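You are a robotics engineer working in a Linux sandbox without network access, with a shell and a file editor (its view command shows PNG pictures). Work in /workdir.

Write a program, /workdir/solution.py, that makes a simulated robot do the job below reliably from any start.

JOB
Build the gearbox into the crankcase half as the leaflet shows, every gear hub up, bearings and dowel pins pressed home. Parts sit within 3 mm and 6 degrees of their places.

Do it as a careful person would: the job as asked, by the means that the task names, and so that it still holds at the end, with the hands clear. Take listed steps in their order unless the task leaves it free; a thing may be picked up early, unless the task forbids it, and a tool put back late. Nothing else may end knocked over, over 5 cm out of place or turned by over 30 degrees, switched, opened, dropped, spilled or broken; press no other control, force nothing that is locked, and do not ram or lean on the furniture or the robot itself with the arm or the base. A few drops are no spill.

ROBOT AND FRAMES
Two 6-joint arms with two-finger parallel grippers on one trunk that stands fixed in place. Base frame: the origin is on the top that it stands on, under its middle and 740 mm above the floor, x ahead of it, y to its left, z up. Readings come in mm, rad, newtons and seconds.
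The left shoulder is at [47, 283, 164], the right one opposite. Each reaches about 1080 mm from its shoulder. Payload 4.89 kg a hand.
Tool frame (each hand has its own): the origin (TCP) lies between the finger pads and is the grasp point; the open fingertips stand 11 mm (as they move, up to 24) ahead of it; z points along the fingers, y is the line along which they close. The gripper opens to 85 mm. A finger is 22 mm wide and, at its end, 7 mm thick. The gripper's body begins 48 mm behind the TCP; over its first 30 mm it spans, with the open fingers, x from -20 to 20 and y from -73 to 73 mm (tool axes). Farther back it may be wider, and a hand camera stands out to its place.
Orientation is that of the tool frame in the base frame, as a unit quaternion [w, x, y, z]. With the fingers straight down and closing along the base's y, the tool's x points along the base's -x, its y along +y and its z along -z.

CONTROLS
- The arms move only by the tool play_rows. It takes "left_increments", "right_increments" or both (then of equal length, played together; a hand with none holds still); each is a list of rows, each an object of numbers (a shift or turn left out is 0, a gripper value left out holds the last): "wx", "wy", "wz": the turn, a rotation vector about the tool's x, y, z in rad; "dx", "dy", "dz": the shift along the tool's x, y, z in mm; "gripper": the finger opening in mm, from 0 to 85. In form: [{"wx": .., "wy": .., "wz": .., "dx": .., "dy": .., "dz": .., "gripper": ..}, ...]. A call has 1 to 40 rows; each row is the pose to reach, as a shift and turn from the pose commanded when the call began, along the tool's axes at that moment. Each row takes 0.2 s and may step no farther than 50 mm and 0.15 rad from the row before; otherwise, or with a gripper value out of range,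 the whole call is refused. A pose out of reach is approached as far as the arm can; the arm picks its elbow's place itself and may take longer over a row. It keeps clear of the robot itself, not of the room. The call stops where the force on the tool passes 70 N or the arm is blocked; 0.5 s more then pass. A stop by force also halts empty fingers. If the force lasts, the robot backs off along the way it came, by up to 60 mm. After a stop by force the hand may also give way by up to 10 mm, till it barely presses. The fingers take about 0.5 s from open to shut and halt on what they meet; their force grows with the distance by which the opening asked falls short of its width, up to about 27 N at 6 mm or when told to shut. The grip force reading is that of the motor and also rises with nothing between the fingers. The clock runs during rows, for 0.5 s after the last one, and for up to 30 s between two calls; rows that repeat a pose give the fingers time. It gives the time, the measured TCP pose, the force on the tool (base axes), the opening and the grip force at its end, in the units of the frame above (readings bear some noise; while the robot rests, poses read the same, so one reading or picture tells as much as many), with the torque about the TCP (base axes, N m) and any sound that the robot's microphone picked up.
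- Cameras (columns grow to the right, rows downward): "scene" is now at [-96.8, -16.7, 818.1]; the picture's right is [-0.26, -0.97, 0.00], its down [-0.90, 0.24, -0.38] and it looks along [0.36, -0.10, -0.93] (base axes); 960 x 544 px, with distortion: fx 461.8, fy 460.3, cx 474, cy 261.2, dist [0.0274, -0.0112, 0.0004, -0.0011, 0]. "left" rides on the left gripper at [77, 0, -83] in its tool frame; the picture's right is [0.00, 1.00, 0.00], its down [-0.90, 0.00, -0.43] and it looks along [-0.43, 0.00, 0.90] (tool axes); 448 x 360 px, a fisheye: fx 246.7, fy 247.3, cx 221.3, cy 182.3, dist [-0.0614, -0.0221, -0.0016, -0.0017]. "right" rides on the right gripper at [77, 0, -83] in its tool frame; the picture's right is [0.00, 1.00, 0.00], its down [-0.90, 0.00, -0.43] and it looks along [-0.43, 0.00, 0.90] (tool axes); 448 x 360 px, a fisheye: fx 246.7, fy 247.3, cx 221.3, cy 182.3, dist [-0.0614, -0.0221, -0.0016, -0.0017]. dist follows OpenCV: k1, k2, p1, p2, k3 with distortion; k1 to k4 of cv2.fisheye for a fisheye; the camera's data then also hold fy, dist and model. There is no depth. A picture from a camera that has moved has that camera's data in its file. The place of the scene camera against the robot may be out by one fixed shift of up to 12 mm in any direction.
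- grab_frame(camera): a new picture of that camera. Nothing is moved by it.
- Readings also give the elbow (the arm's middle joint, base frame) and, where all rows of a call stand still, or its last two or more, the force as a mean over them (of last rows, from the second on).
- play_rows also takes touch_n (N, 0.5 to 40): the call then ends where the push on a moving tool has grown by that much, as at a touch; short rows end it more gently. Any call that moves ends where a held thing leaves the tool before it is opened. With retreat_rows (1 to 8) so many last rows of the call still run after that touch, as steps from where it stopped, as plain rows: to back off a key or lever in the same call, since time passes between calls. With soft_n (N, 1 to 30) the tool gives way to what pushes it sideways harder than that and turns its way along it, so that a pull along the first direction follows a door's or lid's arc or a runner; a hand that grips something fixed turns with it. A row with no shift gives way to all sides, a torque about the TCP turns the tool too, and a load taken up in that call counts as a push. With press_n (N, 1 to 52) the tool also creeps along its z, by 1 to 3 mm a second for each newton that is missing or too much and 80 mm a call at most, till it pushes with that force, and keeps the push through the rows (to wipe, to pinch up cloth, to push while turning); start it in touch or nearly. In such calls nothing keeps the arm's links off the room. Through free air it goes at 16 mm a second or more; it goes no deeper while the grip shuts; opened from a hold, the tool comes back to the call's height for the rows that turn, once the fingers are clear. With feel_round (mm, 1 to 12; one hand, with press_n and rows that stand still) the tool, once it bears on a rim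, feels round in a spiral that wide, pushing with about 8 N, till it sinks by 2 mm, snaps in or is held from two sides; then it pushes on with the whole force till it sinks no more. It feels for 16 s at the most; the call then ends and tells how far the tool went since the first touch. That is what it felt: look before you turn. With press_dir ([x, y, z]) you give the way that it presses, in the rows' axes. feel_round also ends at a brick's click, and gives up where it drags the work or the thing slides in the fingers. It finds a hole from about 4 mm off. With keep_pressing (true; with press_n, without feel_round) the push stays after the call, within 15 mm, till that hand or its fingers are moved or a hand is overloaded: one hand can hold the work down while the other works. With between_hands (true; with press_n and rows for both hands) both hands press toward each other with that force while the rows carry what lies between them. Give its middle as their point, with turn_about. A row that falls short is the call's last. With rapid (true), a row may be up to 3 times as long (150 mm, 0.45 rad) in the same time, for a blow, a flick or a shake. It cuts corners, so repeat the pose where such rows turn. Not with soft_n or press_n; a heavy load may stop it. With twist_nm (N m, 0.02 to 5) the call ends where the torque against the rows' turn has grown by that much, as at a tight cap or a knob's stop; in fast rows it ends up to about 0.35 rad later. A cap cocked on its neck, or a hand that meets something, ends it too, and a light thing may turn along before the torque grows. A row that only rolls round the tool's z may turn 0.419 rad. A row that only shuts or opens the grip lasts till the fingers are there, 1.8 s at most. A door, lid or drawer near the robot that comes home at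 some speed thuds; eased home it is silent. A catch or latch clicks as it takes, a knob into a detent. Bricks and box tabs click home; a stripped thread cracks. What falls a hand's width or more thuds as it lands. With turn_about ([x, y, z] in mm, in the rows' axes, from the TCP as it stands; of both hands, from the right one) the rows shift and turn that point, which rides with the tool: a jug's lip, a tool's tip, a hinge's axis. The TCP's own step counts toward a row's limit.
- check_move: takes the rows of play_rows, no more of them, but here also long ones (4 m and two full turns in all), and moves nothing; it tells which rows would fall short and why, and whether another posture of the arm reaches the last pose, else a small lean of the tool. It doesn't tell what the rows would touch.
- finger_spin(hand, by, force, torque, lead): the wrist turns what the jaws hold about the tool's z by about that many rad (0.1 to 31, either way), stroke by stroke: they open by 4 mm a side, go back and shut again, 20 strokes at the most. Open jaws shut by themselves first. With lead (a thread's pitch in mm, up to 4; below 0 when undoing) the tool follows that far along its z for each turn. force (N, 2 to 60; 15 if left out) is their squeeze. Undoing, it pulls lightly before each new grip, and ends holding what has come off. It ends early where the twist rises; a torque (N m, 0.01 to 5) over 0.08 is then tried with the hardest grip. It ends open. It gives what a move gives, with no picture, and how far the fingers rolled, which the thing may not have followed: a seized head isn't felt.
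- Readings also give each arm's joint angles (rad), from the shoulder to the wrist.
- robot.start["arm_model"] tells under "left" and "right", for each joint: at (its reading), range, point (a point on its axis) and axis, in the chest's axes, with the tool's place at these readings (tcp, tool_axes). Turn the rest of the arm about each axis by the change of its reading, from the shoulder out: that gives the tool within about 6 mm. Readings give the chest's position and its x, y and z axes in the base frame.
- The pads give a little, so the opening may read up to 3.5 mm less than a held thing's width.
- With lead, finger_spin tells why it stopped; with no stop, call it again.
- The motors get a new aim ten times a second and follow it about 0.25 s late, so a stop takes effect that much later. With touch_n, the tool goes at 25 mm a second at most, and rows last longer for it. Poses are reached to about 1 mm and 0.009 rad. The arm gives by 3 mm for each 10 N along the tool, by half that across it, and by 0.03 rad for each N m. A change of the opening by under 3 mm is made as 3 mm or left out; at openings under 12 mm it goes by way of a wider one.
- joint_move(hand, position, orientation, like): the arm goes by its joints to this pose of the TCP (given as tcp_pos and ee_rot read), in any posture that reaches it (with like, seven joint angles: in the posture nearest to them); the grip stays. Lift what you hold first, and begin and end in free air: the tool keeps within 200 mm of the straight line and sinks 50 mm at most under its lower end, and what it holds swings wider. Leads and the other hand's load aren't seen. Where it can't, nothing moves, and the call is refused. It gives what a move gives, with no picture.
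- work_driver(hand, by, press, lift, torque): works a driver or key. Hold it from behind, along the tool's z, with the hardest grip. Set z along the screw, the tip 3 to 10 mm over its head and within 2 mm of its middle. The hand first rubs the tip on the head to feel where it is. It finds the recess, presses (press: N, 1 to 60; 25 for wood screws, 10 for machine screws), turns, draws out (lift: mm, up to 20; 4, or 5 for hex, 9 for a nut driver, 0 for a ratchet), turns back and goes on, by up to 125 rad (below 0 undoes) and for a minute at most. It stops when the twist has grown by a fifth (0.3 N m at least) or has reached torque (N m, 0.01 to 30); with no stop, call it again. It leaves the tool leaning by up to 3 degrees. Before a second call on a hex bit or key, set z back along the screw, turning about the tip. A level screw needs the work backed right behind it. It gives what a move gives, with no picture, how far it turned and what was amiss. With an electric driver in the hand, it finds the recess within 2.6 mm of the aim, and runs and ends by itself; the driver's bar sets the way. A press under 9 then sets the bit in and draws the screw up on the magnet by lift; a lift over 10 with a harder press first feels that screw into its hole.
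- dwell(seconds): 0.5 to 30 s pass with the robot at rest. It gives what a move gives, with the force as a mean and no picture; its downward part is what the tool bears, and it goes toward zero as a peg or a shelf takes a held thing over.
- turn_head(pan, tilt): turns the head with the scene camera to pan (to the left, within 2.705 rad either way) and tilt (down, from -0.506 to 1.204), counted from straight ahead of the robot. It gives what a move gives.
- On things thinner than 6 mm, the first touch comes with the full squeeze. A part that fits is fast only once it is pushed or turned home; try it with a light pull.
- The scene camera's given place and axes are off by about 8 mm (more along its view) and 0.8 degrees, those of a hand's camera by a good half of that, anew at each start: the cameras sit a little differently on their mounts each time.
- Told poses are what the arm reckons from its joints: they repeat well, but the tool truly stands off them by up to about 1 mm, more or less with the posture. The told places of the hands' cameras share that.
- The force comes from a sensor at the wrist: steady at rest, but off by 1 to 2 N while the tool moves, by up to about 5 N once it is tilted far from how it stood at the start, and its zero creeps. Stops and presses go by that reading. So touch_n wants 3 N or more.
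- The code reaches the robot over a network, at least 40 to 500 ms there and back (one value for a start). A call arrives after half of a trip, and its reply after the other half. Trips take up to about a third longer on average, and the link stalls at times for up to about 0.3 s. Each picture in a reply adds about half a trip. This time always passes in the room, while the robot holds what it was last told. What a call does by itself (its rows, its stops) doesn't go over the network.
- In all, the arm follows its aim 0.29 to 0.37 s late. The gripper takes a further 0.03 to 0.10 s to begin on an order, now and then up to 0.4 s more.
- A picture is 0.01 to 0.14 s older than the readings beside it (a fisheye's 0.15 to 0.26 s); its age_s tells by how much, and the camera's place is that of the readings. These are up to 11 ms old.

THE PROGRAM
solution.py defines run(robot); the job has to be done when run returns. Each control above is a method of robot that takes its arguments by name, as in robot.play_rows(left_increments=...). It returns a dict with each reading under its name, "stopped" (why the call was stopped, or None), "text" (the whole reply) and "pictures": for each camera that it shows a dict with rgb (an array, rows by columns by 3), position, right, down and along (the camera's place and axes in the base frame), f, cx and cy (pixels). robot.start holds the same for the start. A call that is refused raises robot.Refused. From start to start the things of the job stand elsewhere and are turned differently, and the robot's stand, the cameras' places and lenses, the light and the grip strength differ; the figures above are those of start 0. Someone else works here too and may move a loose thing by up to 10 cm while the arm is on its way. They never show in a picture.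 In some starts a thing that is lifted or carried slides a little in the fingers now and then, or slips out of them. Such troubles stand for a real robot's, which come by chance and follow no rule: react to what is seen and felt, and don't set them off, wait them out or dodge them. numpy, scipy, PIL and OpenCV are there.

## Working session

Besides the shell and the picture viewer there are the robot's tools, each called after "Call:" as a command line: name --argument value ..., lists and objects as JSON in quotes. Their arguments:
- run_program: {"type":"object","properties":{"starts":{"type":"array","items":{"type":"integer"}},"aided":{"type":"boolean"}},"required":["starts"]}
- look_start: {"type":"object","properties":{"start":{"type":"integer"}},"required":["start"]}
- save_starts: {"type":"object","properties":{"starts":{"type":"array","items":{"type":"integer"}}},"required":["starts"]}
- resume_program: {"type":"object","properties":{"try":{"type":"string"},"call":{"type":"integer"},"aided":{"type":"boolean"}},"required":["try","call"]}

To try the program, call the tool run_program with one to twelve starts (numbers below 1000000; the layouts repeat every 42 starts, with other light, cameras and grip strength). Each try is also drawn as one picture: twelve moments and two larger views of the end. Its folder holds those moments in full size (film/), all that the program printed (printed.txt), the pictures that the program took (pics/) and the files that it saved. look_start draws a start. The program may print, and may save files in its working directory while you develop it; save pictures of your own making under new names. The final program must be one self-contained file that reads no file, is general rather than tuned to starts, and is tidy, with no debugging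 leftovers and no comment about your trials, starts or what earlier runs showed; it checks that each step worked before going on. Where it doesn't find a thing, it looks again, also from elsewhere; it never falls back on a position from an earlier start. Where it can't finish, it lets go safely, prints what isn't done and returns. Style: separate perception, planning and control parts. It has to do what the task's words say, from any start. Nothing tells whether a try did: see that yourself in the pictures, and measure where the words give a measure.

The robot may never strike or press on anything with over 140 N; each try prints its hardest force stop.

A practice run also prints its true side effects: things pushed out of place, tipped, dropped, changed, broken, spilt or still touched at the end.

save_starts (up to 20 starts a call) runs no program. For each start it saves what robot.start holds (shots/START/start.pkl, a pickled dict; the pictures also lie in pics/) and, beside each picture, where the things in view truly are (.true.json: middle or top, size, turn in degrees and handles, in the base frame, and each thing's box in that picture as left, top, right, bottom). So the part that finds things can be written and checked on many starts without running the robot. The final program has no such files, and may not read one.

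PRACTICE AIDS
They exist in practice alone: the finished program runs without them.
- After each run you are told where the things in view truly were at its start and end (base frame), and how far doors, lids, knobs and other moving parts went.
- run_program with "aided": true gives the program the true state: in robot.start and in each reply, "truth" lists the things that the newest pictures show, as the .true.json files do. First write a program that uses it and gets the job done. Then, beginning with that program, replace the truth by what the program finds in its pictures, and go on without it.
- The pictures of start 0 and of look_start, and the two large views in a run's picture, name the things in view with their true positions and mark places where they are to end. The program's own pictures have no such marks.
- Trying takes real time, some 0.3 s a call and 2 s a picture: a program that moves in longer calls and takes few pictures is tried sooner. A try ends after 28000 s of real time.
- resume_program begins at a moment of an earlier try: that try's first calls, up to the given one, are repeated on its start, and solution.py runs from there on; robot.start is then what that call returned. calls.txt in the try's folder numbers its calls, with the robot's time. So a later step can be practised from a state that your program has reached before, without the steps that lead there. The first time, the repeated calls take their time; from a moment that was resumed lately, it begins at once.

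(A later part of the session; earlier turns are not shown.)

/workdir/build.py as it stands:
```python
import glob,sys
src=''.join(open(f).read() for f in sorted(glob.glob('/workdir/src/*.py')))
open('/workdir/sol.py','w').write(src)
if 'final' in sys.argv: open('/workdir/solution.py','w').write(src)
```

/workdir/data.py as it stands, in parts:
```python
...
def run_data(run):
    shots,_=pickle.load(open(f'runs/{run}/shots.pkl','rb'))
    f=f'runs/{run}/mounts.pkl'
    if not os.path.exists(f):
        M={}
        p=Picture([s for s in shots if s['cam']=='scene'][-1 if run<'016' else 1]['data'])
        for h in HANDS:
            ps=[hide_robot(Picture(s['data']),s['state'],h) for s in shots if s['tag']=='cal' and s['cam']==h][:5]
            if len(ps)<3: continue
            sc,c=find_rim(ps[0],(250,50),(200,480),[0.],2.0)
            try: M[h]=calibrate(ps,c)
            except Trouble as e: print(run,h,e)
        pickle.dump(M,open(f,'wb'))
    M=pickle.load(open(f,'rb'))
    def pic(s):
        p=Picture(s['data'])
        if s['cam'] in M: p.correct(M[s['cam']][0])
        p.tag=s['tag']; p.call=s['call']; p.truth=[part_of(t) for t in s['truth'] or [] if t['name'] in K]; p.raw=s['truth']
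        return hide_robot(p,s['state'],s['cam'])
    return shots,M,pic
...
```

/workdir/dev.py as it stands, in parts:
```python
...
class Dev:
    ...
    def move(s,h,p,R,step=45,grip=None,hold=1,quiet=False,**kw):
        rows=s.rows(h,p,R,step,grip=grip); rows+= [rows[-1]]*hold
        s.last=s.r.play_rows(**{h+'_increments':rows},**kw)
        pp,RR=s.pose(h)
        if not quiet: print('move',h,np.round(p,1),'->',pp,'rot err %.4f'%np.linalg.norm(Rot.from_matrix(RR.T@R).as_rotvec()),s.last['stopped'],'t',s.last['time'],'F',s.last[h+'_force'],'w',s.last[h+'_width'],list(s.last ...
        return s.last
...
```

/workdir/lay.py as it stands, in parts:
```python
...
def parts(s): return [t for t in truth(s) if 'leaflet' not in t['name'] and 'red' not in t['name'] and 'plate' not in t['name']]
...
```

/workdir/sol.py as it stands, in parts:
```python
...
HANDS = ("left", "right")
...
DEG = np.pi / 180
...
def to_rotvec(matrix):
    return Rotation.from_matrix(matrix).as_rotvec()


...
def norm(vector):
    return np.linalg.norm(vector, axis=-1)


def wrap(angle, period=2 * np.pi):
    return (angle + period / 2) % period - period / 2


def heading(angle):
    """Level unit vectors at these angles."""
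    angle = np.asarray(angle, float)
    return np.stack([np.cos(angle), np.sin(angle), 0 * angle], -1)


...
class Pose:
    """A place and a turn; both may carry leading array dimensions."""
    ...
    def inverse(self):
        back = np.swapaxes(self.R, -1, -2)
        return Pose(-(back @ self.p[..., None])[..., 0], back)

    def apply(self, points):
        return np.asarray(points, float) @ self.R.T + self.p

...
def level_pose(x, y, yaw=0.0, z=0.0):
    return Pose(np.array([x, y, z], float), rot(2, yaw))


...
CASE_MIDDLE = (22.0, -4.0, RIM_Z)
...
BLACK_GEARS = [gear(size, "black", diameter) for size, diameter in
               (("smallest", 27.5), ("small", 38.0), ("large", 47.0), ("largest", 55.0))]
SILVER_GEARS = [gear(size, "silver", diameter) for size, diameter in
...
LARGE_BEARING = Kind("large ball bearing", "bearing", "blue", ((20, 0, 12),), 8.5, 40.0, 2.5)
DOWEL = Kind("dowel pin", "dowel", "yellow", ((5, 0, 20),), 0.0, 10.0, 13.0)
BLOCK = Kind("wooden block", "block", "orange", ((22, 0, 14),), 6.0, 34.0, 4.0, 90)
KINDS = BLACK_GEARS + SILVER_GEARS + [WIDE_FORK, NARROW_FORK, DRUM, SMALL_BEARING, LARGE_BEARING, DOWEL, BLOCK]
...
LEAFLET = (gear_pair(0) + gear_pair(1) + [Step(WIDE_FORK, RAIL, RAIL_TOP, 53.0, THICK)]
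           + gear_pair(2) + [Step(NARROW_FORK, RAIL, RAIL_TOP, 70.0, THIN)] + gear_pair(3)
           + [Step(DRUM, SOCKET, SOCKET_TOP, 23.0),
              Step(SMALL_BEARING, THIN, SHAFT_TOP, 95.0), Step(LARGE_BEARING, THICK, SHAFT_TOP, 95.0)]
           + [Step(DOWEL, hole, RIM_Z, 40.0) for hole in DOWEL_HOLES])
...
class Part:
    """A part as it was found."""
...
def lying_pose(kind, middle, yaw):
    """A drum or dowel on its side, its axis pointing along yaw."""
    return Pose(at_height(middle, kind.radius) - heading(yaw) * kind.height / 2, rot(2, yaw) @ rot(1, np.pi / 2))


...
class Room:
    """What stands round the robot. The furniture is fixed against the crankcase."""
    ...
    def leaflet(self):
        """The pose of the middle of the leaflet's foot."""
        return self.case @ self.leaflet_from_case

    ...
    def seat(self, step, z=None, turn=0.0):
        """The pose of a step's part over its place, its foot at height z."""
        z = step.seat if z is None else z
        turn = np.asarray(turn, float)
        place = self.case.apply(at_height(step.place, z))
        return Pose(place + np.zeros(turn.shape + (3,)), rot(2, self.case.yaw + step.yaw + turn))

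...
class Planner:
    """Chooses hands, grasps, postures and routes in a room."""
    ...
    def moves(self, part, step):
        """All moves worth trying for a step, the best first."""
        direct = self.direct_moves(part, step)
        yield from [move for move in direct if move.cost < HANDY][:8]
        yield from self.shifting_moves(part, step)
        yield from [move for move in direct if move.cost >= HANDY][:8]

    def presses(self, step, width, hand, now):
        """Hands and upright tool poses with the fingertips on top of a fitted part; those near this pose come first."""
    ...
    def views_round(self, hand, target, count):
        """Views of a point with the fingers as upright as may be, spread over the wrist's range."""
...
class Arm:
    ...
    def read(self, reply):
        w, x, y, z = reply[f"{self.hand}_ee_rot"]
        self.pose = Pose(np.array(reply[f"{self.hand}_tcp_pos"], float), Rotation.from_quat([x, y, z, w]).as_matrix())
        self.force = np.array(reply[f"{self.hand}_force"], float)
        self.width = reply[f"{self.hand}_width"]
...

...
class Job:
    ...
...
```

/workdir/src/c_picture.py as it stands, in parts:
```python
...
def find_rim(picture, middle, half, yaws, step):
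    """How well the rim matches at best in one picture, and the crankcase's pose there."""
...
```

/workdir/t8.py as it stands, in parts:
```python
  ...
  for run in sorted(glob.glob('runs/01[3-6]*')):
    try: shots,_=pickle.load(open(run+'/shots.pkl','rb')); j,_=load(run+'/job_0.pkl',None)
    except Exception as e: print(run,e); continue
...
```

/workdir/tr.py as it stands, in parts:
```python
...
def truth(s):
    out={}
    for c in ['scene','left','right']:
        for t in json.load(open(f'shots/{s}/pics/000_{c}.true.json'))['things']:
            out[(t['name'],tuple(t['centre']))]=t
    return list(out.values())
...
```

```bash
        self.snaps = 0                  # how often a push fit was heard to go home
        self.zero = np.zeros(3)
        self.read(robot.start)
        self.aim = self.pose

    def read(self, reply):
        w, x, y, z = reply[f"{self.hand}_ee_rot"]
        self.pose = Pose(np.array(reply[f"{self.hand}_tcp_pos"], float), Rotation.from_quat([x, y, z, w]).as_matrix())
        self.force = np.array(reply[f"{self.hand}_force"], float)
        self.width = reply[f"{self.hand}_width"]
        self.snaps += "snap" in str(reply.get("heard"))

    @property
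    def posture(self):
        return posture_of(self.hand, self.aim)

    @property
    def push(self):
        """The force on the tool since the last tare."""
        return self.force - self.zero

    def tare(self):
        self.zero = self.force

    # ---- moves

    def send(self, poses, grip, options):
        """One call with a row for each pose. Returns why it was stopped, if it was."""
        steps = [self.aim.inverse() @ pose for pose in poses]
        rows = [dict(zip(ROW_KEYS, map(float, np.r_[step.p, to_rotvec(step.R)]))) for step in steps]
        if grip is not None:
            rows[0]["gripper"] = float(grip)
        try:
            reply = self.robot.play_rows(**{f"{self.hand}_increments": rows}, **options)
        except self.robot.Refused as refusal:
            raise Trouble(f"a move of the {self.hand} arm was refused: {refusal}")
        self.read(reply)
        if any("out of reach" in key for key in reply):
            self.aim = self.pose
            raise Trouble(f"the {self.hand} arm fell short")
        return reply["stopped"]

    def play(self, poses, grip=None, **options):
        """Go through these poses, one a row. Returns False if a touch or anything else cut the way short."""
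        poses, restarts = list(poses), 0
        while poses:
            count = next((k for k, pose in enumerate(poses[:40]) if norm(to_rotvec(self.aim.R.T @ pose.R)) > 2.8), 40)
            batch = poses[:count]
            stopped = self.send(batch, grip, options)
            done, self.aim = self.where_stopped([self.aim] + batch) if stopped else (count, batch[-1])
            if self.held and self.width < self.held.kind.grip - 3:
                kind, self.held = self.held.kind, None
                raise Slipped(f"the {kind.name} has slipped out")
            poses = poses[done:]
            if stopped:
                # The robot also stops where the fingertips leave a thing that they only rested on.
                if "left the tool" not in stopped or restarts > 2:
                    return False
                poses, restarts = [self.aim.toward(poses[0], 0.5)] + poses, restarts + 1
        return True

    def where_stopped(self, way):
        """How many rows of a way were done, and the aim: on that way, as far beyond the tool as the arm has given."""
        place = self.pose.p - self.pose.R @ (self.pose.R.T @ self.push * GIVE)
        dense = [(row, a.toward(b, share)) for row, (a, b) in enumerate(zip(way, way[1:]))
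                 for share in np.linspace(0, 1, 6)]
        row, nearest = min(dense, key=lambda each: norm(each[1].p - place)
                           + 100 * norm(to_rotvec(each[1].R.T @ self.pose.R)))
        return row, nearest if norm(nearest.p - place) < 2.5 else Pose(place, self.pose.R)

    def line(self, goal, step=30.0, grip=None, **options):
        """Go straight to a pose, by at most so many mm a row."""
        length = max(norm(goal.p - self.aim.p), norm(to_rotvec(self.aim.R.T @ goal.R)) * step / 0.1)
        count = int(length / step) + 1
        shares = np.arange(1, count + 1) / count if step < 6 else eased(count + 2 * (length > 8))
        return self.play([self.aim.toward(goal, share) for share in shares], grip, **options)

    def shift(self, by, step=30.0, grip=None, **options):
        return self.line(self.aim.moved(by), step, grip, **options)

    def follow(self, postures, grip=None):
        """Go along a route, slowing at its corners."""
        poses, pace = [], 0.7 if self.held else 1.0
        for start, end in zip(postures, postures[1:]):
            dense = np.linspace(start, end, 50)
            tools = Body(self.hand, dense).tool
            turns = Rotation.from_matrix(np.swapaxes(tools.R[:-1], 1, 2) @ tools.R[1:]).magnitude()
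            efforts = np.max([norm(np.diff(tools.p, axis=0)) / 46, turns / 0.14,
                              np.abs(np.diff(joints_of(dense), axis=0)).max(1) / 0.2], axis=0)
            efforts = np.r_[0, np.cumsum(efforts + 1e-9)]
            shares = np.interp(eased(int(efforts[-1] / pace) + 3) * efforts[-1], efforts, np.linspace(0, 1, 50))
            poses += [Body(self.hand, start + share * (end - start)).tool for share in shares]
        self.tare()
        if not self.play(poses, grip):
            raise Trouble(f"the {self.hand} arm was stopped on its way")
        self.aim = self.aim.toward(self.pose, 0.3)      # so that errors in the reckoned aim do not add up

    def settle(self, goal):
        """Bring the measured pose to the goal."""
        for _ in range(2):
            miss = Pose(goal.p - self.pose.p, goal.R @ self.pose.R.T)
            if norm(miss.p) < 0.3 and norm(to_rotvec(miss.R)) < 0.008:
                break
            self.line(Pose(self.aim.p + miss.p, miss.R @ self.aim.R))

    def set_grip(self, width):
        self.play([self.aim] * 2, width)

    def let_go(self, spare):
        kind, self.held = self.held.kind, None
        self.set_grip(kind.grip + spare)

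    # ---- work by touch

    @property
    def foot(self):
        """The height of the held part's foot."""
        return (self.pose @ self.held.pose).p[2]

    @property
    def tips(self):
        """The height of the upright hand's fingertips."""
        return self.pose.p[2] - fingertip(self.width)

    def sink(self, foot, limit, step=2.0):
        """Lower the held part to this height unless it takes more than limit newtons. True if it got there."""
        self.shift((foot - (self.aim @ self.held.pose).p[2]) * UP, step, touch_n=limit)
        return self.foot < foot + 1.5

    def lean(self, force):
        """Bear down with about this force."""
        self.shift((self.push[2] - force) * GIVE[2] * UP, 1.5)

    def yield_sideways(self, gain):
        self.shift(np.clip(self.push * [gain, gain, 0], -2, 2))

    def feel_round(self, centre, radius=4.0, pitch=0.8):
        """Slide the held part in a widening spiral under a light push. True as soon as it sinks or catches."""
        self.lean(4.0)
        level = self.foot
        for inner in np.arange(0.0, radius, pitch):
            count = int(np.clip(2 * np.pi * (inner + pitch) / pitch, 8, 20))
            shares = np.arange(1, count + 1) / count
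            ring = at_height(centre, self.aim.p[2]) + (inner + pitch * shares)[:, None] * heading(2 * np.pi * shares)
            if not self.play([Pose(point, self.aim.R) for point in ring], touch_n=5) or self.foot < level - 0.7:
                return True
        return False

    def thread(self, foot):
        """Work the held part down to this height, onto a shaft or into a hole. True if it got there."""
        centre, blocked = self.aim.p.copy(), []
        for _ in range(10):
            if self.sink(foot, 10):
                if norm(self.push[:2]) > 2:
                    self.yield_sideways(0.17)
                return True
            self.lean(8)
            tries = sum(abs(level - self.foot) < 0.6 for level in blocked)
            blocked.append(self.foot)
            if tries >= 4:
                break
            if self.push[2] > 5 and (norm(self.push[:2]) < 1.6 or tries == 2):
                if not self.feel_round(centre):
                    break
            else:
                self.yield_sideways(0.25)
        return False

    def swing_home(self, seat):
        """Lower a fork on its rail, turning it a little farther either way till its jaws pass the hub."""
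        start = self.aim.R
        self.sink(seat + 10, 8, 5.0)
        for angle in (0, 1, -1, 2, -2, 3, -3, 4, -4, 5, -5, 6, -6):
            self.line(Pose(self.aim.p, rot(2, 1.2 * DEG * angle) @ start))
            self.sink(seat, 5, 1.5)
            if self.foot < seat + 4.3:
                return True
            self.sink(seat + 10, 8, 5.0)
        return False

    def press(self, force):
        """Bear down on what lies under the fingertips, harder and harder."""
        for _ in range(6):
            if self.push[2] > force - 4:
                break
            self.lean(force)
E
cat > src/h_job.py <<'E'


# ======================================================================================
# The job
# ======================================================================================

class Job:
    """Ties seeing, planning and moving together, step by step of the leaflet."""

    def __init__(self, robot):
        self.robot = robot
        self.arms = {hand: Arm(robot, hand) for hand in HANDS}
        self.cases = {}         # the crankcase's pose as each arm reckons it
        self.room = self.planner = None

    # ---- getting about

    def go_to(self, hand, posture, grip=None):
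        arm = self.arms[hand]
        if travel_between(arm.posture, posture) > 0.5:
            idle = self.arms[other(hand)].posture
            arm.follow(self.planner.route(hand, arm.posture, posture, idle, max(arm.width, grip or 0), arm.held), grip)
        elif grip is not None:
            arm.set_grip(grip)

    def travel(self, hand, tool, grip=None, also=()):
        """Bring a hand to a pose, with the other arm parked where it lets it pass that and the further poses."""
        for idle in self.planner.idle_postures(hand, [tool, *also], self.arms[other(hand)].posture):
            try:
                self.go_to(other(hand), idle)
                return self.go_to(hand, posture_of(hand, tool), grip)
            except NoWay:
                continue
        raise NoWay(f"the {hand} arm has no way there")

    def withdraw(self, arm):
        """Rise straight up till the hand is free."""
        lift = self.planner.way_up(arm.hand, arm.aim, arm.width, arm.held)
        if lift > 1:
            arm.shift(lift * UP, 20.0)

    def park(self, hand):
        swing = self.arms[hand].posture[0]
        for posture in sorted(self.planner.parked[hand], key=lambda posture: abs(posture[0] - swing)):
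            try:
                return self.go_to(hand, posture)
            except NoWay:
                continue

    # ---- looking

    def picture(self, camera):
        """A new picture with the robot's own parts marked out."""
        picture = Picture(self.robot.grab_frame(camera=camera)["pictures"][camera])
        if camera in HANDS:
            picture.correct(self.arms[camera].mount)
        margin = 8 if camera in HANDS else 22
        for hand, arm in self.arms.items():
            centres, radii = Body(hand, posture_of(hand, arm.pose)).balls(0, 7 if hand == camera else 13)
            picture.hide(centres, radii + margin)
            if hand == camera:
                picture.hide(*finger_balls(arm.pose, arm.width))
        centres, radii = mast_balls()
        picture.hide(centres, radii + margin - 8)
        return picture

    def overview(self):
        """A picture from the head, with the arms out of the way, lined up with the crankcase."""
        for hand in HANDS:
            self.park(hand)
        picture, case = self.picture("scene"), self.room.case
        score, seen = find_rim(picture, case.p, 40, [case.yaw], 1.0)
        if score > 0.2:
            picture.pose = picture.pose.moved(case.p - seen.p)
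        return picture

    def find_case(self):
        """Find the crankcase and the leaflet from the head, turning it as far as is needed."""
        for arm in self.arms.values():
            arm.follow([arm.posture, FOLDED])
        for pan in (None, 0.0, 0.7, -0.7):
            if pan is not None:
                self.robot.turn_head(pan=pan, tilt=1.1)
            score, case = find_rim(self.picture("scene"), (250, 50), (200, 480), np.arange(-21, 22, 3) * DEG, 2.0)
            if score > RIM_MATCH:
                break
        else:
            raise Trouble("the crankcase is not to be seen")
        self.room = Room(case)
        self.robot.turn_head(pan=float(np.arctan2(case.p[1], case.p[0] + 300)), tilt=1.15)
        self.planner = Planner(self.room)
        picture = self.overview()
        score, leaflet = find_leaflet(picture, self.room)
        if score > 0.35:
            self.room.leaflet_from_case, self.room.leaflet_half = case.inverse() @ leaflet, LEAFLET_HALF + 10

    def calibrate_hand(self, hand):
        """Look at the crankcase from all round, to learn the hand camera's error. Returns the pictures."""
        pictures = []
        for count in (5, 4):
            for tool in self.planner.views_round(hand, self.room.case.apply(CASE_MIDDLE), count):
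                try:
                    self.travel(hand, tool)
                    pictures.append(self.picture(hand))
                except Trouble:
                    continue
            try:
                self.arms[hand].mount, self.cases[hand] = calibrate(pictures, self.room.case)
            except Trouble:
                continue
            self.room.case = self.cases[hand]
            self.planner.hands.append(hand)
            return [picture.correct(self.arms[hand].mount) for picture in pictures]
        return []

    def expected(self):
        """The kinds of all parts that should be lying on the table."""
        return [step.kind for step in LEAFLET if step not in self.room.built] + [BLOCK]

    def survey(self, pictures, kinds, near=None):
        """Look over the table till there is no doubt where parts of these kinds lie, or nothing is left to look at."""
        room = self.room
        grid = room.table_grid(20.0)
        points = grid.points()
        unseen = room.on_table(points) * np.exp(-norm(points - (room.case.p if near is None else near)) / 250)
        unseen *= (norm(points - room.case.p) > 90) & (room.leaflet_distance(points) > 0)
        for _ in range(20):
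            room.loose = take_stock(pictures, room, self.expected())
            for picture in pictures:
                unseen[open_table(picture, room, grid, 1.6)] *= 0.02
            doubtful = [part for part in room.loose if part.kind in kinds and not part.sure]
            for picture in pictures:
                doubtful = [part for part in doubtful
                            if picture.pixel_size(part.middle) > 1.2 or not in_plain_view(picture, room, part)]
            missing = any(kinds.count(kind) > sum(part.kind is kind for part in room.loose) for kind in kinds)
            targets = [at_height(part.middle, 0) for part in doubtful if part.pixel > 1.2]
            targets = [target for target in targets if unseen.flat[np.argmin(norm(points - target))] > 0]
            if missing:
                targets.append(at_height(points.reshape(-1, 3)[np.argmax(blur(unseen, 3) * (unseen > 0))], 0))
            if not targets:
                return
            unseen[norm(points - targets[0]) < 45] = 0
            pictures = self.look_at(targets[0])

    def look_at(self, target):
        """A close picture of a spot on the table, as a list that is empty if no hand gets there."""
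        postures = {hand: arm.posture for hand, arm in self.arms.items()}
        for hand, tool in self.planner.views_of_table(target, postures)[:9:3]:
            try:
                self.travel(hand, tool, 85.0)
                return [self.picture(hand)]
            except Trouble:
                continue
        return []

    def prepare(self):
        self.find_case()
        pictures = []
        for hand in HANDS:
            pictures += self.calibrate_hand(hand)
            self.park(hand)
        if not self.planner.hands:
            raise Trouble("neither hand's camera gets a good view of the crankcase")
        self.survey(pictures + [self.overview()], [step.kind for step in LEAFLET])

    # ---- taking a part

    def home_in(self, arm, part, grasp):
        """Come down over a part, looking at it and at its neighbours. Returns the grasp as the part truly lies."""
        room, kind = self.room, part.kind
        self.travel(arm.hand, grasp.moved(LOOK_LIFTS[0] * UP), opening_for(kind), also=[grasp])
        for lift, reach in zip(LOOK_LIFTS, (22.0, 8.0)):
            if lift < LOOK_LIFTS[0]:
                arm.line(grasp.moved(lift * UP), 15.0)
            picture = self.picture(arm.hand)
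            found = recognise(picture, part, reach)
            room.loose.remove(part)
            if found is None:
                room.loose = take_stock([picture], room, self.expected())
                raise Elsewhere(f"the {kind.name} is not where it was")
            turn = wrap(found.yaw - part.yaw) if kind.jaws or part.lying else 0.0
            alike = found.lying == part.lying and abs(turn) < 25 * DEG
            grasp = Pose(found.middle, rot(2, turn)) @ grasp.moved(-part.middle)
            part.pose, part.score, part.pixel = found.pose, found.score, found.pixel
            room.loose = take_stock([picture], room, self.expected(), [part])
            arm_gap, hand_gap = self.planner.grasp_gaps(arm.hand, part, grasp[None])
            if not alike or arm_gap < -10 or hand_gap < 0.3:
                raise Elsewhere(f"the {kind.name} lies otherwise than thought")
        arm.settle(grasp.moved(LOOK_LIFTS[-1] * UP))
        return grasp

    def take(self, part, move):
        """Pick a part up. Where the fingertips come close to its face or to the table, they feel for it first."""
        arm, kind = self.arms[move.hand], part.kind
        grasp, error = self.home_in(arm, part, move.grasp), 0.0
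        arm.tare()
        arm.shift((4 - LOOK_LIFTS[-1]) * UP, 5.0, kind.grip + 10, touch_n=4)
        if arm.pose.p[2] > grasp.p[2] + 5.2:
            raise Trouble(f"the fingers met something beside the {kind.name}")
        if kind.taken_by_hub or kind is DOWEL:
            gap = TABLE_GAP if kind is DOWEL else 0.3
            arm.shift(-8 * UP, 1.5, None if kind is DOWEL else kind.grip + 4, touch_n=3)
            error = arm.pose.p[2] + gap - grasp.p[2]
            arm.shift((gap + 0.1 + max(arm.push[2], 0) * GIVE[2]) * UP)
        else:
            arm.shift(-4 * UP, 1.5, touch_n=3)
        if arm.pose.p[2] > grasp.p[2] + 2.5:
            raise Trouble(f"the fingers met something beside the {kind.name}")
        arm.set_grip(0)
        if abs(arm.width - kind.grip) > 2.5:
            raise Trouble(f"the grip on the {kind.name} is not right")
        self.room.loose.remove(part)
        arm.held = held_as(part, arm.pose.moved(-error * UP))
        self.taken = arm.pose
        arm.shift(LOOK_LIFTS[0] * UP, 20.0)

    def set_down(self, arm, goal):
        """Put the held part on the table at this pose."""
        tool, kind = goal @ arm.held.pose.inverse(), arm.held.kind
        self.travel(arm.hand, tool.moved(LOOK_LIFTS[0] * UP), also=[tool])
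        arm.tare()
        if arm.line(tool.moved(5 * UP), 5.0, touch_n=4):
            arm.shift(-7 * UP, 1.0, touch_n=3)
        arm.lean(0)
        arm.let_go(18)
        self.room.loose.append(Part(kind, goal, 0.7, 1.0))
        self.withdraw(arm)

    def put_back(self, arm):
        """Put the held part on a free spot, the way up that it was taken."""
        part = Part(arm.held.kind, self.taken @ arm.held.pose)
        for spot in self.planner.open_spots(part) + [at_height(part.middle, 0)]:
            for goal in self.planner.set_downs(arm.hand, part, self.taken, spot)[:2]:
                try:
                    return self.set_down(arm, goal)
                except NoWay:
                    continue
        raise Trouble(f"there is no place to put the {part.kind.name} down")

    # ---- fitting a part

    def carry_over(self, step, move):
        """Bring the held part over its place, just above where it enters, and line it up by the rim."""
        arm, kind = self.arms[move.hand], step.kind
        tool_at = lambda z: move.goal.moved((z - move.goal.p[2]) * UP) @ arm.held.pose.inverse()
        self.travel(arm.hand, tool_at(TRAVEL_FLOOR + 3 if kind is DOWEL else SHAFT_TOP + 12),
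                    also=[tool_at(move.goal.p[2])])
        arm.tare()
        if not arm.line(tool_at(max(step.entry, SHAFT_TOP * bool(kind.jaws)) + 8), 5.0, touch_n=6):
            arm.shift(6 * UP)
        case = refit_case(self.picture(arm.hand), self.cases[arm.hand])
        seat = Pose(case.apply(at_height(step.place, 0)), rot(2, case.yaw + step.yaw) if kind.jaws else move.goal.R)
        arm.settle(Pose(at_height(seat.p, arm.foot), seat.R) @ arm.held.pose.inverse())
        arm.tare()

    def lower(self, step, arm, end):
        """Work the held part down from its entry till its foot is at this height, and let it go."""
        kind = step.kind
        through = {"gear": SHOULDER - 10, "dowel": step.entry - 4.5}.get(kind.family, step.entry - 7)
        if arm.foot > through and not arm.thread(through):
            raise Trouble(f"the {kind.name} does not go into its place")
        if kind.jaws:
            if not arm.swing_home(step.seat):
                raise Trouble(f"the {kind.name}'s jaws do not pass the hub")
        elif not arm.sink(end - (end < step.seat + 1), 8, 5.0 if kind.family == "gear" else 2.0):
            arm.lean(12)
        arm.lean(0)
        arm.let_go(8)

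    def reach_top(self, step, arm):
        """Set a hand's fingertips on top of a part in its place. Returns that arm."""
        width = 2 * step.kind.bore + (6 if step.pressed else 4) if step.kind.bore else 0.0
        for hand, tool in self.planner.presses(step, width, arm.hand, arm.aim)[:4]:
            if hand == arm.hand and norm(to_rotvec(arm.aim.R.T @ tool.R)) < 0.05:
                tool = Pose(at_height(arm.aim.p, tool.p[2]), arm.aim.R)
                arm.line(tool.moved(max(20, arm.aim.p[2] - tool.p[2]) * UP), 15.0)
                arm.set_grip(width)
            else:
                self.withdraw(arm)
                try:
                    self.travel(hand, tool.moved((self.room.safe_height(tool.p) + 4 - step.top) * UP), width, [tool])
                except NoWay:
                    continue
                arm = self.arms[hand]
                case = refit_case(self.picture(hand), self.cases[hand])
                tool = Pose(at_height(case.apply(at_height(step.place, 0)), tool.p[2]), tool.R)
                arm.settle(Pose(at_height(tool.p, arm.pose.p[2]), tool.R))
            arm.tare()
            if arm.shift((tool.p[2] + 4 - arm.aim.p[2]) * UP, 5.0, touch_n=4):
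                arm.shift(-8 * UP, 1.5, touch_n=4)
            return arm
        raise Trouble(f"no hand gets at the {step.kind.name}'s place")

    def is_home(self, step, arm):
        """Feel whether a part sits in its place, pressing it home if need be. Returns False if it is not there."""
        for force in (42, 55, 55):
            arm = self.reach_top(step, arm)
            snaps, proud = arm.snaps, arm.tips - step.top
            if proud < -3:
                return False
            if step.pressed or proud > 2.2:
                arm.press(force if step.pressed else 20)
                proud = arm.tips - step.top
            if (arm.snaps > snaps or proud < 0.4 and force > 42) if step.pressed else proud < 2.2:
                return True
            if step.kind.jaws or step.kind.taken_by_hub:
                self.rework(step, arm, proud)
        raise Stuck(f"the {step.kind.name} does not go home")

    def rework(self, step, arm, proud):
        """Take hold again of a gear or fork that stands proud on its shaft, and work it down once more."""
        kind = step.kind
        arm.shift(8 * UP, 5.0)
        arm.set_grip(kind.grip + 8)
        arm.tare()
        arm.shift((step.seat + proud + kind.grip_z + 1 - arm.tips) * UP, 2.0, touch_n=3)
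        arm.set_grip(0)
        if abs(arm.width - kind.grip) > 2.5:
            return arm.set_grip(kind.grip + 8)
        arm.held = Part(kind, arm.pose.inverse() @ self.room.seat(step, step.seat + proud))
        self.taken = None
        arm.shift(2 * UP)
        arm.tare()
        try:
            self.lower(step, arm, max(step.seat, 37.0))
        except Trouble:
            arm.held = None
            arm.set_grip(kind.grip + 8)

    def fit(self, step, move):
        arm = self.arms[move.hand]
        self.carry_over(step, move)
        try:
            self.lower(step, arm, move.goal.p[2])
        except Slipped:
            arm.set_grip(step.kind.grip + 8)
        if not self.is_home(step, arm):
            raise Slipped(f"the {step.kind.name} is not in its place")
        self.room.built.append(step)

    # ---- the steps

    def choose(self, step, failed, near):
        """A part for this step and the best move with it that has not failed yet."""
        for looked in (False, True):
            if looked:
                self.survey([self.overview()], [step.kind], near)
            for part in [part for part in self.room.loose if part.kind is step.kind]:
                for move in self.planner.moves(part, step):
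                    if not any(move.repeats(each) for each in failed):
                        return part, move
        found = any(part.kind is step.kind for part in self.room.loose)
        raise Trouble(f"the {step.kind.name} is {'out of reach' if found else 'not to be found'}")

    def clear_hands(self, kind):
        """Get both hands up, and empty."""
        for arm in self.arms.values():
            low = self.planner.way_up(arm.hand, arm.aim, arm.width, arm.held) > 5
            if low and not arm.held and kind and arm.width < kind.grip + 5:
                arm.shift(3 * UP, grip=kind.grip + 8)
            self.withdraw(arm)
            if arm.held:
                self.put_back(arm)

    def do_step(self, step):
        failed, near = [], None
        for _ in range(12):
            part, move = self.choose(step, failed, near)
            near = part.middle
            try:
                self.take(part, move)
                if move.fits:
                    self.fit(step, move)
                    return self.clear_hands(None)
                self.set_down(self.arms[move.hand], move.goal)
            except Stuck:
                raise
            except Trouble as trouble:
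                print(f"{trouble}; trying again")
                if not isinstance(trouble, (Elsewhere, Slipped)):
                    failed.append(move)
                self.clear_hands(step.kind)
        raise Trouble(f"the {step.kind.name} could not be fitted")

    def finish(self):
        """Leave the hands empty and clear of the work."""
        if self.planner:
            self.clear_hands(None)
            for hand in HANDS:
                self.park(hand)


def run(robot):
    job = Job(robot)
    try:
        job.prepare()
        for step in LEAFLET:
            job.do_step(step)
    except Trouble as trouble:
        print(f"Stopped: {trouble}.")
    try:
        job.finish()
    except Trouble as trouble:
        print(f"The hands are not parked: {trouble}.")
    undone = [step.kind.name for step in LEAFLET if not job.room or step not in job.room.built]
    print("Not done: " + ", ".join(undone) if undone else "The gearbox is built.")
E
python - <<'E'
def sub(f,a,b,n=1):
    s=open(f).read(); assert s.count(a)>=1,(f,a); assert n==0 or s.count(a)==n,(f,a,s.count(a)); open(f,'w').write(s.replace(a,b))
import os; os.chdir('/workdir')
sub('src/a_base.py','''class Elsewhere(Trouble):
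    """A part does not lie as the plan took it to."""
''','''class Elsewhere(Trouble):
    """A part does not lie as the plan took it to."""


class NoWay(Trouble):
    """There is no route for an arm."""


class Stuck(Trouble):
    """A part is on its shaft or in its hole, but not home."""
''')
sub('src/f_plan.py','raise Trouble(f"the {hand} arm has no way there")','raise NoWay(f"the {hand} arm has no way there")')
sub('src/f_plan.py','Raises Trouble if there are none','Raises NoWay if there are none')
sub('src/f_plan.py','''    fits: bool = True   # into the crankcase, or else onto the table
''','''    fits: bool = True   # into the crankcase, or else onto the table

    def repeats(self, move):
        return (self.hand == move.hand and norm(self.grasp.p - move.grasp.p) < 15
                and norm(to_rotvec(self.grasp.R.T @ move.grasp.R)) < 15 * DEG)
''')
sub('src/c_picture.py','''    def __init__(self, data, camera):
        self.camera = camera
''','''    def __init__(self, data):
''')
sub('src/c_picture.py','''# ---- the crankcase
''','''# ---- the crankcase

RIM_MATCH = 0.3     # the least score of a rim that is truly there

''')
sub('src/b_robot.py','''def mast_balls():''','''def finger_balls(tool, width):
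    """Balls that cover the fingers in the hand camera's picture: centres and radii."""
    balls = hand_balls(width)
    balls = balls[balls[:, 2] > -70]
    balls[:, 1] += 3 * np.sign(balls[:, 1]) * (balls[:, 2] > -40)
    return tool.apply(balls[:, :3]), balls[:, 3] + 3


def mast_balls():''')
sub('data.py',"Picture(s['data'],s['cam'])","Picture(s['data'])")
sub('data.py',"Picture(s['data'],h)","Picture(s['data'])")
sub('data.py',"['data'],'scene')","['data'])")
E
python build.py && cat > t13.py <<'E'
from data import *
C=pickle.load(open('cases.pkl','rb'))
for s in range(0,42):
    st=pickle.load(open(f'shots/{s}/start.pkl','rb')); p=Picture(st['pictures']['scene']); hide_robot(p,st,'scene')
    sc,c=find_rim(p,(250,50),(200,480),np.arange(-21,22,3)*DEG,2.0)
    e=norm(c.p[:2]-C[s][0][:2])
    q=Picture(st['pictures']['scene']); hide_robot(q,st,'scene'); q.hide(np.array([[*C[s][0][:2],48.]])+[20,0,0],np.array([130.])); s2,_=find_rim(q,(250,50),(200,480),np.arange(-21,22,3)*DEG,2.0)
    print(s,round(sc,2),round(e),round(c.yaw/DEG),'false',round(s2,2),end=' | ')
E
python t13.py
```

```text
0 0.72 0 0 false 0.16 | 1 0.28 12 0 false 0.14 | 2 0.64 10 0 false 0.13 | 3 0.63 0 0 false 0.13 | 4 0.7 17 0 false 0.13 | 5 0.54 0 0 false 0.13 | 6 0.78 0 0 false 0.11 | 7 0.72 18 0 false 0.13 | 8 0.46 9 0 false 0.13 | 9 0.58 10 0 false 0.15 | 10 0.67 0 0 false 0.11 | 11 0.76 0 0 false 0.12 | 12 0.7 0 0 false 0.12 | 13 0.75 0 0 false 0.13 | 14 0.76 0 0 false 0.11 | 15 0.7 9 0 false 0.12 | 16 0.76 0 0 false 0.13 | 17 0.74 0 0 false 0.13 | 18 0.66 0 0 false 0.12 | 19 0.76 0 0 false 0.11 | 20 0.72 0 0 false 0.12 | 21 0.77 0 0 false 0.14 | 22 0.56 12 0 false 0.11 | 23 0.57 15 0 false 0.13 | 24 0.64 0 0 false 0.12 | 25 0.72 0 0 false 0.1 | 26 0.65 0 0 false 0.1 | 27 0.6 0 0 false 0.11 |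 28 0.81 0 0 false 0.11 | 29 0.78 0 0 false 0.12 | 30 0.74 0 0 false 0.12 | 31 0.74 0 0 false 0.09 | 32 0.64 0 0 false 0.11 | 33 0.71 0 0 false 0.1 | 34 0.78 0 0 false 0.1 | 35 0.64 0 0 false 0.13 | 36 0.82 0 0 false 0.1 | 37 0.7 0 0 false 0.11 | 38 0.69 0 0 false 0.12 | 39 0.65 0 0 false 0.11 | 40 0.75 0 0 false 0.11 | 41 0.67 0 0 false 0.11 | 
```

```bash
cd /workdir && ls runs/017_start23 runs/017_start23/film runs/017_start23/pics | head -40; cat runs/017_start23/printed.txt | head; tail -3 runs/017_start23/calls.txt
python - <<'E'
def sub(f,a,b,n=1):
    s=open(f).read(); assert s.count(a)>=1,(f,a); assert n==0 or s.count(a)==n,(f,a,s.count(a)); open(f,'w').write(s.replace(a,b))
sub('src/c_picture.py','RIM_MATCH = 0.3 ','RIM_MATCH = 0.22')
sub('src/h_job.py','if score > 0.2:','if score > RIM_MATCH:')
sub('src/h_job.py','''        for pan in (None, 0.0, 0.7, -0.7):
            if pan is not None:
                self.robot.turn_head(pan=pan, tilt=1.1)
            score, case = find_rim(self.picture("scene"), (250, 50), (200, 480), np.arange(-21, 22, 3) * DEG, 2.0)
''','''        for camera, pan in (("scene", None), ("scene", 0.0), ("scene", 0.8), ("scene", -0.8), ("left", None), ("right", None)):
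            if pan is not None:
                self.robot.turn_head(pan=pan, tilt=1.1)
            score, case = find_rim(self.picture(camera), (250, 50), (200, 480), np.arange(-21, 22, 3) * DEG, 2.0)
''')
sub('src/h_job.py','''        self.room = self.planner = None
''','''        self.taken = None       # the tool's pose where it took the part that is held
        self.room = self.planner = None
''')
E
cat > devrun.py <<'E'
import sys; sys.path.insert(0,'/workdir')
import pickle,time,traceback,functools,os
from sol import *
import sol
K={k.name:k for k in KINDS}
np.set_printoptions(suppress=True,linewidth=220,precision=1)
class Log:
    "robot wrapper that keeps pictures with truth and readings"
    def __init__(s,robot,verbose=True):
        s.r=robot; s.start=robot.start; s.Refused=robot.Refused; s.last=robot.start; s.shots=[]; s.truth={}; s.verbose=verbose; s.tag=''; s.n=0; s.note(robot.start)
    def note(s,r):
        seen={}
        for t in r.get('truth') or []: seen.setdefault(t['name'],[]).append(t)
        for k,v in seen.items():
            if k!='dowel pin' or len(v)>=2 or k not in s.truth: s.truth[k]=v
        s.seen=seen
        for c,p in (r.get('pictures') or {}).items():
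            s.shots.append(dict(cam=c,data=dict(p),truth=r.get('truth'),tag=s.tag,call=s.n,state={k:v for k,v in s.last.items() if k.startswith(('left_','right_'))}))
    def __getattr__(s,name):
        def f(**kw):
            r=getattr(s.r,name)(**kw); s.n+=1
            if 'left_tcp_pos' in r: s.last=r
            if r.get('pictures'): s.note(r)
            if name=='play_rows':
                h='left' if 'left_increments' in kw else 'right'; st=r['stopped'] or ''
                st='TOUCH' if 'as much as was asked' in st else st and '!!STOP '+st[:110]
                if any('out of reach' in k for k in r): st+=' !!SHORT'
                print(f"      [{s.n}] {h[0]} n{len(kw[h+'_increments'])}{'t%g'%kw['touch_n'] if 'touch_n' in kw else ''}",r[h+'_tcp_pos'],'F',r[h+'_force'],'w',r[h+'_width'],'t',r['time'],st,r.get('heard') or '')
            elif name=='grab_frame': print(f"      [{s.n}] pic {kw['camera']} #{len(s.shots)-1}")
            return r
        return f
    def save(s,extra=None): pickle.dump((s.shots,extra),open('shots.pkl','wb'))
def part_of(t):
    k=K[t['name']]; c=np.array(t['centre'],float); y=t['yaw']*DEG
    if 45<t['tilt']<135: return Part(k,lying_pose(k,c,y-90*DEG))
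    if k.jaws: c=c-24.5*heading(y)
    return Part(k,level_pose(c[0],c[1],y))
short=lambda k:''.join(w[:2] for w in k.name.replace('smallest','XS').replace('largest','XL').split()[:2])
class Traced(Job):
    def err(s,p,fresh=False):
        ts=(s.robot.seen if fresh else s.robot.truth).get(p.kind.name,[])
        if not ts: return None,None
        t=min(ts,key=lambda t:norm(t['centre']-p.middle)); return t['centre']-p.middle,t
    def stock(s):
        o=[]
        for p in s.room.loose:
            e,t=s.err(p); o.append(f"{short(p.kind)}{'' if p.sure else '?'}{'L' if p.lying else ''}:{p.score:.2f}/{p.pixel:.1f}"+('' if e is None else f"/{norm(e[:2]):.0f}"+'!!!'*bool(norm(e[:2])>15)))
        print('   stock',len(o),' '.join(o))
    def find_case(s):
        s.robot.tag='scene'; super().find_case(); print('   case',s.room.case.p,round(s.room.case.yaw/DEG),'leaflet',s.room.leaflet.p,s.room.leaflet_half)
    def calibrate_hand(s,h):
        s.robot.tag='cal'; o=super().calibrate_hand(h); print('   cal',h,len(o),s.arms[h].mount*[1,1,1,57,57,57],s.cases.get(h) and s.cases[h].p); return o
    def survey(s,*a):
        s.robot.tag='survey'; t=time.process_time(); super().survey(*a); s.stock(); print('   survey cpu',round(time.process_time()-t))
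    def look_at(s,t): print('   look_at',t); return super().look_at(t)
    def choose(s,step,*a):
        t=time.process_time(); part,m=super().choose(step,*a)
        print(f"{step.kind.name}: {m.hand} {'fit' if m.fits else 'SHIFT'} cost {m.cost:.1f} at {part.middle} drop {m.goal.p[2]-step.seat if m.fits else 0:.1f} tilt {np.arccos(-m.grasp.R[2,2].clip(-1,1))/DEG:.0f} cpu {time.process_time()-t:.0f} t {s.robot.last['time']}"); return part,m
    def home_in(s,arm,part,grasp):
        s.robot.tag='look '+part.kind.name
        try: g=super().home_in(arm,part,grasp)
        except Elsewhere: s.stock(); raise
        e,t=s.err(part,True); print('   found',round(part.score,2),e,t and part.shows_yaw and round(wrap(part_of(t).yaw-part.yaw,np.pi)/DEG,1),'grasp z',round(grasp.p[2],1),'n',len(s.room.loose)); s.robot.tag='held '+part.kind.name; return g
    def carry_over(s,step,move):
        super().carry_over(step,move); arm=s.arms[move.hand]; sh=s.robot.shots[-1]['state']; w,x,y,z=sh[arm.hand+'_ee_rot']
        pose=Pose(np.array(sh[arm.hand+'_tcp_pos']),Rotation.from_quat([x,y,z,w]).as_matrix()); p=Part(step.kind,pose@arm.held.pose); e,t=s.err(p,True)
        print('   inhand',e,t and t['tilt'],t and step.kind.jaws and round(wrap(t['yaw']*DEG-p.yaw)/DEG))
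    def lower(s,step,arm,end):
        n=s.robot.n; super().lower(step,arm,end); print('   lowered in',s.robot.n-n,'calls')
    def reach_top(s,step,arm):
        arm=super().reach_top(step,arm); print('   proud',round(arm.tips-step.top,1),arm.push); return arm
    def rework(s,*a): print('   !!REWORK'); return super().rework(*a)
    def do_step(s,step):
        super().do_step(step); s.dump(f'job_{len(s.room.built)}.pkl')
    def prepare(s): super().prepare(); s.dump('job_0.pkl')
    def dump(s,name='job.pkl',**more):
        r=s.robot; s.robot=None
        for a in s.arms.values(): a.robot=None
        pickle.dump((s,more),open(name,'wb')); s.robot=r
        for a in s.arms.values(): a.robot=r
        print('dumped',name,'after call',r.n,'t',r.last['time'],'cpu',round(time.process_time()))
def load(name,r):
    j,more=pickle.load(open(name,'rb')); j.robot=r
    for a in j.arms.values(): a.robot=r
    for p in j.room.loose+[a.held for a in j.arms.values() if a.held]: p.kind=K[p.kind.name]
    j.room.built=LEAFLET[:len(j.room.built)]
    return j,more
def verdict(j):
    "truth at the end, from the head camera (aided runs only)"
    r=j.robot; r.truth={}; r.grab_frame(camera='scene'); bad=[]
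    if not r.truth: return
    for st in LEAFLET:
        want=Part(st.kind,j.room.seat(st)); e,t=j.err(want)
        if e is None: bad.append(short(st.kind)+':unseen')
        elif norm(e[:2])>2.2 or abs(e[2])>0.6 or (t['tilt']>4 and not(st.kind is DOWEL and t['tilt']>176)) or st.kind.jaws and abs(wrap(t['yaw']*DEG-want.yaw))>3*DEG: bad.append(f"{short(st.kind)}:{e} {t['tilt']} {t['yaw']}")
    print('VERDICT','ok' if not bad else bad)
def logged(f):
    def run(robot):
        out=sys.stdout; sys.stdout=open('log.txt','w',buffering=1); r=Log(robot); extra=None
        try: extra=f(r)
        except Exception: traceback.print_exc(file=sys.stdout); print('CRASH',file=out)
        r.save(extra); sys.stdout=out
    return run
@logged
def full(r):
    made=[]
    def make(robot): made.append(Traced(robot)); return made[0]
    sol.Job=make; sol.run(r)
    if made[0].room: verdict(made[0])
E
cat > solution.py <<'E'
import sys; sys.path.insert(0,'/workdir')
from devrun import full as run
E
python build.py; python -m pyflakes sol.py 2>&1 | head
cat > t6.py <<'E'
from devrun import *; from tr import *; import time,sys
from lay import parts
C=pickle.load(open('cases.pkl','rb'))
def room_of(s):
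    r=Room(level_pose(*C[s][0][:2])); r.loose=[part_of(t) for t in parts(s)]+[Part(BLOCK,r.case@level_pose(195,165))]
    for t in truth(s):
        if 'gearbox leaf' in t['name']: r.leaflet_from_case=r.case.inverse()@level_pose(*t['centre'][:2],(t['yaw']+90)*DEG)@level_pose(-96,0); r.leaflet_half=220
    return r
if __name__=='__main__':
  for s in map(int,sys.argv[1:]):
    r=room_of(s); P=Planner(r); o=[]; t=time.time()
    P.hands=[h for h in HANDS if len(P.views_round(h,r.case.apply(CASE_MIDDLE),5))>=3]
    for st in LEAFLET:
        ps=[p for p in r.loose if p.kind is st.kind]
        if not ps: o.append('?'); r.built.append(st); continue
        p=ps[0]; m=next(P.moves(p,st),None)
        if m is None: o.append('[NONE '+short(st.kind)+']')
        else:
            o.append(f"{m.hand[0]}{m.cost:.0f}" if m.fits else f"[{short(st.kind)} {m.hand[0]}{m.cost:.0f}]")
            if m.fits and m.goal.p[2]>st.seat+(11 if st.seat<27 and st.kind.family=='gear' else 0): o[-1]+=f"+{m.goal.p[2]-st.seat:.0f}"
            if m.fits:
                tool=m.goal@m.held.pose.inverse(); w=2*st.kind.bore+(6 if st.pressed else 4) if st.kind.bore else 0.
                pr=P.presses(st,w,m.hand,tool)
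                if not pr: o[-1]+='(NOPRESS)'
                elif st.kind is not DOWEL and (pr[0][0]!=m.hand or norm(to_rotvec(tool.R.T@pr[0][1].R))>0.05): o[-1]+='(~)'
        r.loose.remove(p); r.built.append(st)
    print(s,C[s][0][:2].round(),''.join(h[0] for h in P.hands),' '.join(o),round(time.time()-t),flush=True)
E
(python t6.py $(seq 0 2 41) > o1.txt 2>&1 &) ; timeout 560 python t6.py $(seq 1 2 41) > o2.txt 2>&1; cat o1.txt o2.txt | sort -n
```

```text
runs/017_start23:
calls.txt
film
film.png
job_14.pkl
job_15.pkl
log.txt
mounts.pkl
pics
printed.txt
shots.pkl
solution.py

runs/017_start23/film:
00_0s.png
01_38s.png
02_65s.png
03_102s.png
04_146s.png
05_197s.png
06_277s.png
07_353s.png
08_497s.png
09_655s.png
10_697s.png
11_726s.png

runs/017_start23/pics:
365_left.json
365_left.png
367_left.json
367_left.png
369_left.json
369_left.png
378_left.json
378_left.png
379_scene.json
379_scene.png
382_left.json
382_left.png
413 725.8 s play_rows
414 726.0 s grab_frame
415 726.2 s grab_frame
python3.13: No module named pyflakes
0 [160. -54.] lr l7 l8 l0 r1 l2 l3 [smsi l4] l0 l0 l0 r0 r0 l0 l4 l3 17
1 [310. 403.] lr l7 l4 [smbl r0] l0 l0 l0 l0 l0 l0 l0 l0 l0 l0 l3 r5 12
2 [252. 154.] lr l7 l4 l1 l0 l0 l0 l0 l0 r2 l0 [shdr l5] l0 l0 l3+1 r4 15
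3 [307. 211.] lr l7 l4 l0 l0 l0 l0 l0 l5 r0 l0 l0 [smba r6] l0 [dopi r15] l3 17
4 [299. 206.] lr l7 l4 l0 l0 [NONE wish] r0 l0 l0 l0 l0 [shdr l3] l0 l0 l3 l3 17
5 [273. 183.] lr l7 l4 r0 l0 l0 l4 l0 l0 r0 l0 l0 l0 [NONE laba] l13 l4 16
6 [212.  -5.] lr r7 r4 r4 r0 r0 r0 [smsi r9] r0 r0 r0 r0 r0 r0 l3 r5 12
7 [306. 212.] lr l7 l4 [smbl r6] l1 l0 r0 l0 l0 l0 l0 l0 r0 l0 l3 l3 14
8 [308. 211.] lr l7 l4 l0 l0 l0 l0 l0 r0 r0 l0 l0 l0 l0 l3 l3 11
9 [252. 152.] lr l7 l4 r0 l0 l0 r0 l0 l0 l0 r0 [shdr l6] l0 l0 l3+1 l3 16
10 [ 217. -190.] lr r7 [XLsi r5] r4 [lasi r9] r0 r0 [smsi r3] r0 r0 r0 r0 r0 r0 [dopi r0] [dopi r9] 8
11 [216.   3.] lr r7 r4 [smbl r3] r0 r5 r0 [smsi r3] r0 r0 r1 l8 r0 r0 l3 r5 12
12 [244. 174.] lr l7 r4 r0 l0 l0 r0 l0 l5 l0 l0 l0 r0 l0 l4+1 l3 10
13 [325. 194.] lr l7 l4 [smbl l4] l0 l0 r0 l0 l5 r2 l0 l0 l0 l0 l3 l10 15
14 [224.   6.] lr r7 r9 r0 r0 r0 r4 [smsi r6] r9 r0 r0 l0 r0 r0 l3 r5 12
15 [252. 158.] lr l7 l4 r0 l0 l0 [labl l7] l0 l0 l0 [XSsi l3] l0(~) r0 l0 [dopi r21] l3 14
16 [246. 152.] lr l7 l4 r0 l0 l0 l0 l0 l0 l0 l0 l0 r0 l0 l9 l3 10
17 [196.   5.] lr l7 r4 r0 [lasi r3] l0 l0 [smsi r6] r9 r1 r0 l0 r0 r0 r3 r5 15
18 [309. 226.] lr l7 l4 l0 l0 l0 l0 l0 l0 l0 l0 l0 l0 l0 l3 [dopi r1] 12
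19 [201.  16.] lr l7 r4 l0 r0 l0 r0 [smsi r10] l0 l0 r0 r0 l0 r0 l3 r5 16
20 [208.  12.] lr l7 r4 r0 r0 r0 r0 [smsi r3] l5 l0 r0 r0 l0 r1 r3 r5 12
21 [212. 122.] lr l7 l4 r0 l0 l0 r0 l0 l0 l0 l0 l0 r0 [laba l12] l6+3 l3 16
22 [254. 113.] lr [XSbl r5] l4 l0 l0 l0 r0 l0 l0 l0 l0 l0 l0 l0 l3 r3 13
23 [307. 210.] lr r7 l4 l0 l0 l0 l0 l0 l0 l0 l0 l3 l0 l0 l3 r3 12
24 [303. 199.] lr l7 l4 l0 l0 l0 l0 l0 r0 l0 l0 r0 [smba r6] l0 l4 l3 11
25 [ 207. -186.] lr r7 r4 r5 [lasi r6] r0 r0 [smsi r6] r0 r0 r0 r3 r0 r0 r3 r6+3 7
26 [221. -91.] lr r9 r4 r4 [lasi r3] r0 r0 [smsi r5] r0 r0 r0 r0 r0 r0 r3 r5 7
27 [204. -83.] lr r7 r4 r0 r2 r0 r0 r3 r0 [XLbl r5] [XSsi r3] r0 r0 r0 [dopi r0] r10 9
28 [210.  12.] lr r7 r7 l0 r0 r0 r0 [smsi r4] l0 l0 r0 r3 l0 r0 l5 r5 13
29 [205. -97.] lr r7 r4 r1 r0 [wish r6] r0 r0 r0 r0 r0 r0 [smba r12] r0 l3 r7 9
30 [210.   3.] lr l9 r4 r0 r0 r5 r0 [smsi r12] r0 r0 [XSsi r3] r0 r0 r0 l3 r3 11
31 [263.  96.] lr l7 l4 l0 l0 l5 l0 r0 l0 l0 l0 r0 r0 l0 l3 l3 11
32 [211.  -3.] lr r7 r4 r0 r0 r12 r0 r0 [nash r5] r0 r0 l0 [smba r9] r7 l4 r3 10
33 [219.  27.] lr r7 r5 l0 [lasi r9] r0 r1 r0 l0 l0 r0 r0 r0 r0 [NONE dopi] [NONE dopi] 9
35 [305. 219.] lr l7 l4 r0 l0 l0 [labl r6] l0 l0 l0 l0 l0 l0 l0 l3 l3 12
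37 [220. -97.] lr r7 r4 r0 [lasi r3] r0 r0 [smsi r3] r1 r0 [XSsi r3] r0 r0 r0 r3 r3 10
39 [193.  -9.] lr [XSbl r15] r4 [smbl r6] r0 r0 r5 [smsi r9] r0 r0 r0 l0 r0 r0 l3 r7 11
41 [213. -53.] lr [XSbl r3] r4 r0 r0 r0 r0 r0 r0 r0 [XSsi r3] r0 r0 r0 r5 r3 9
```

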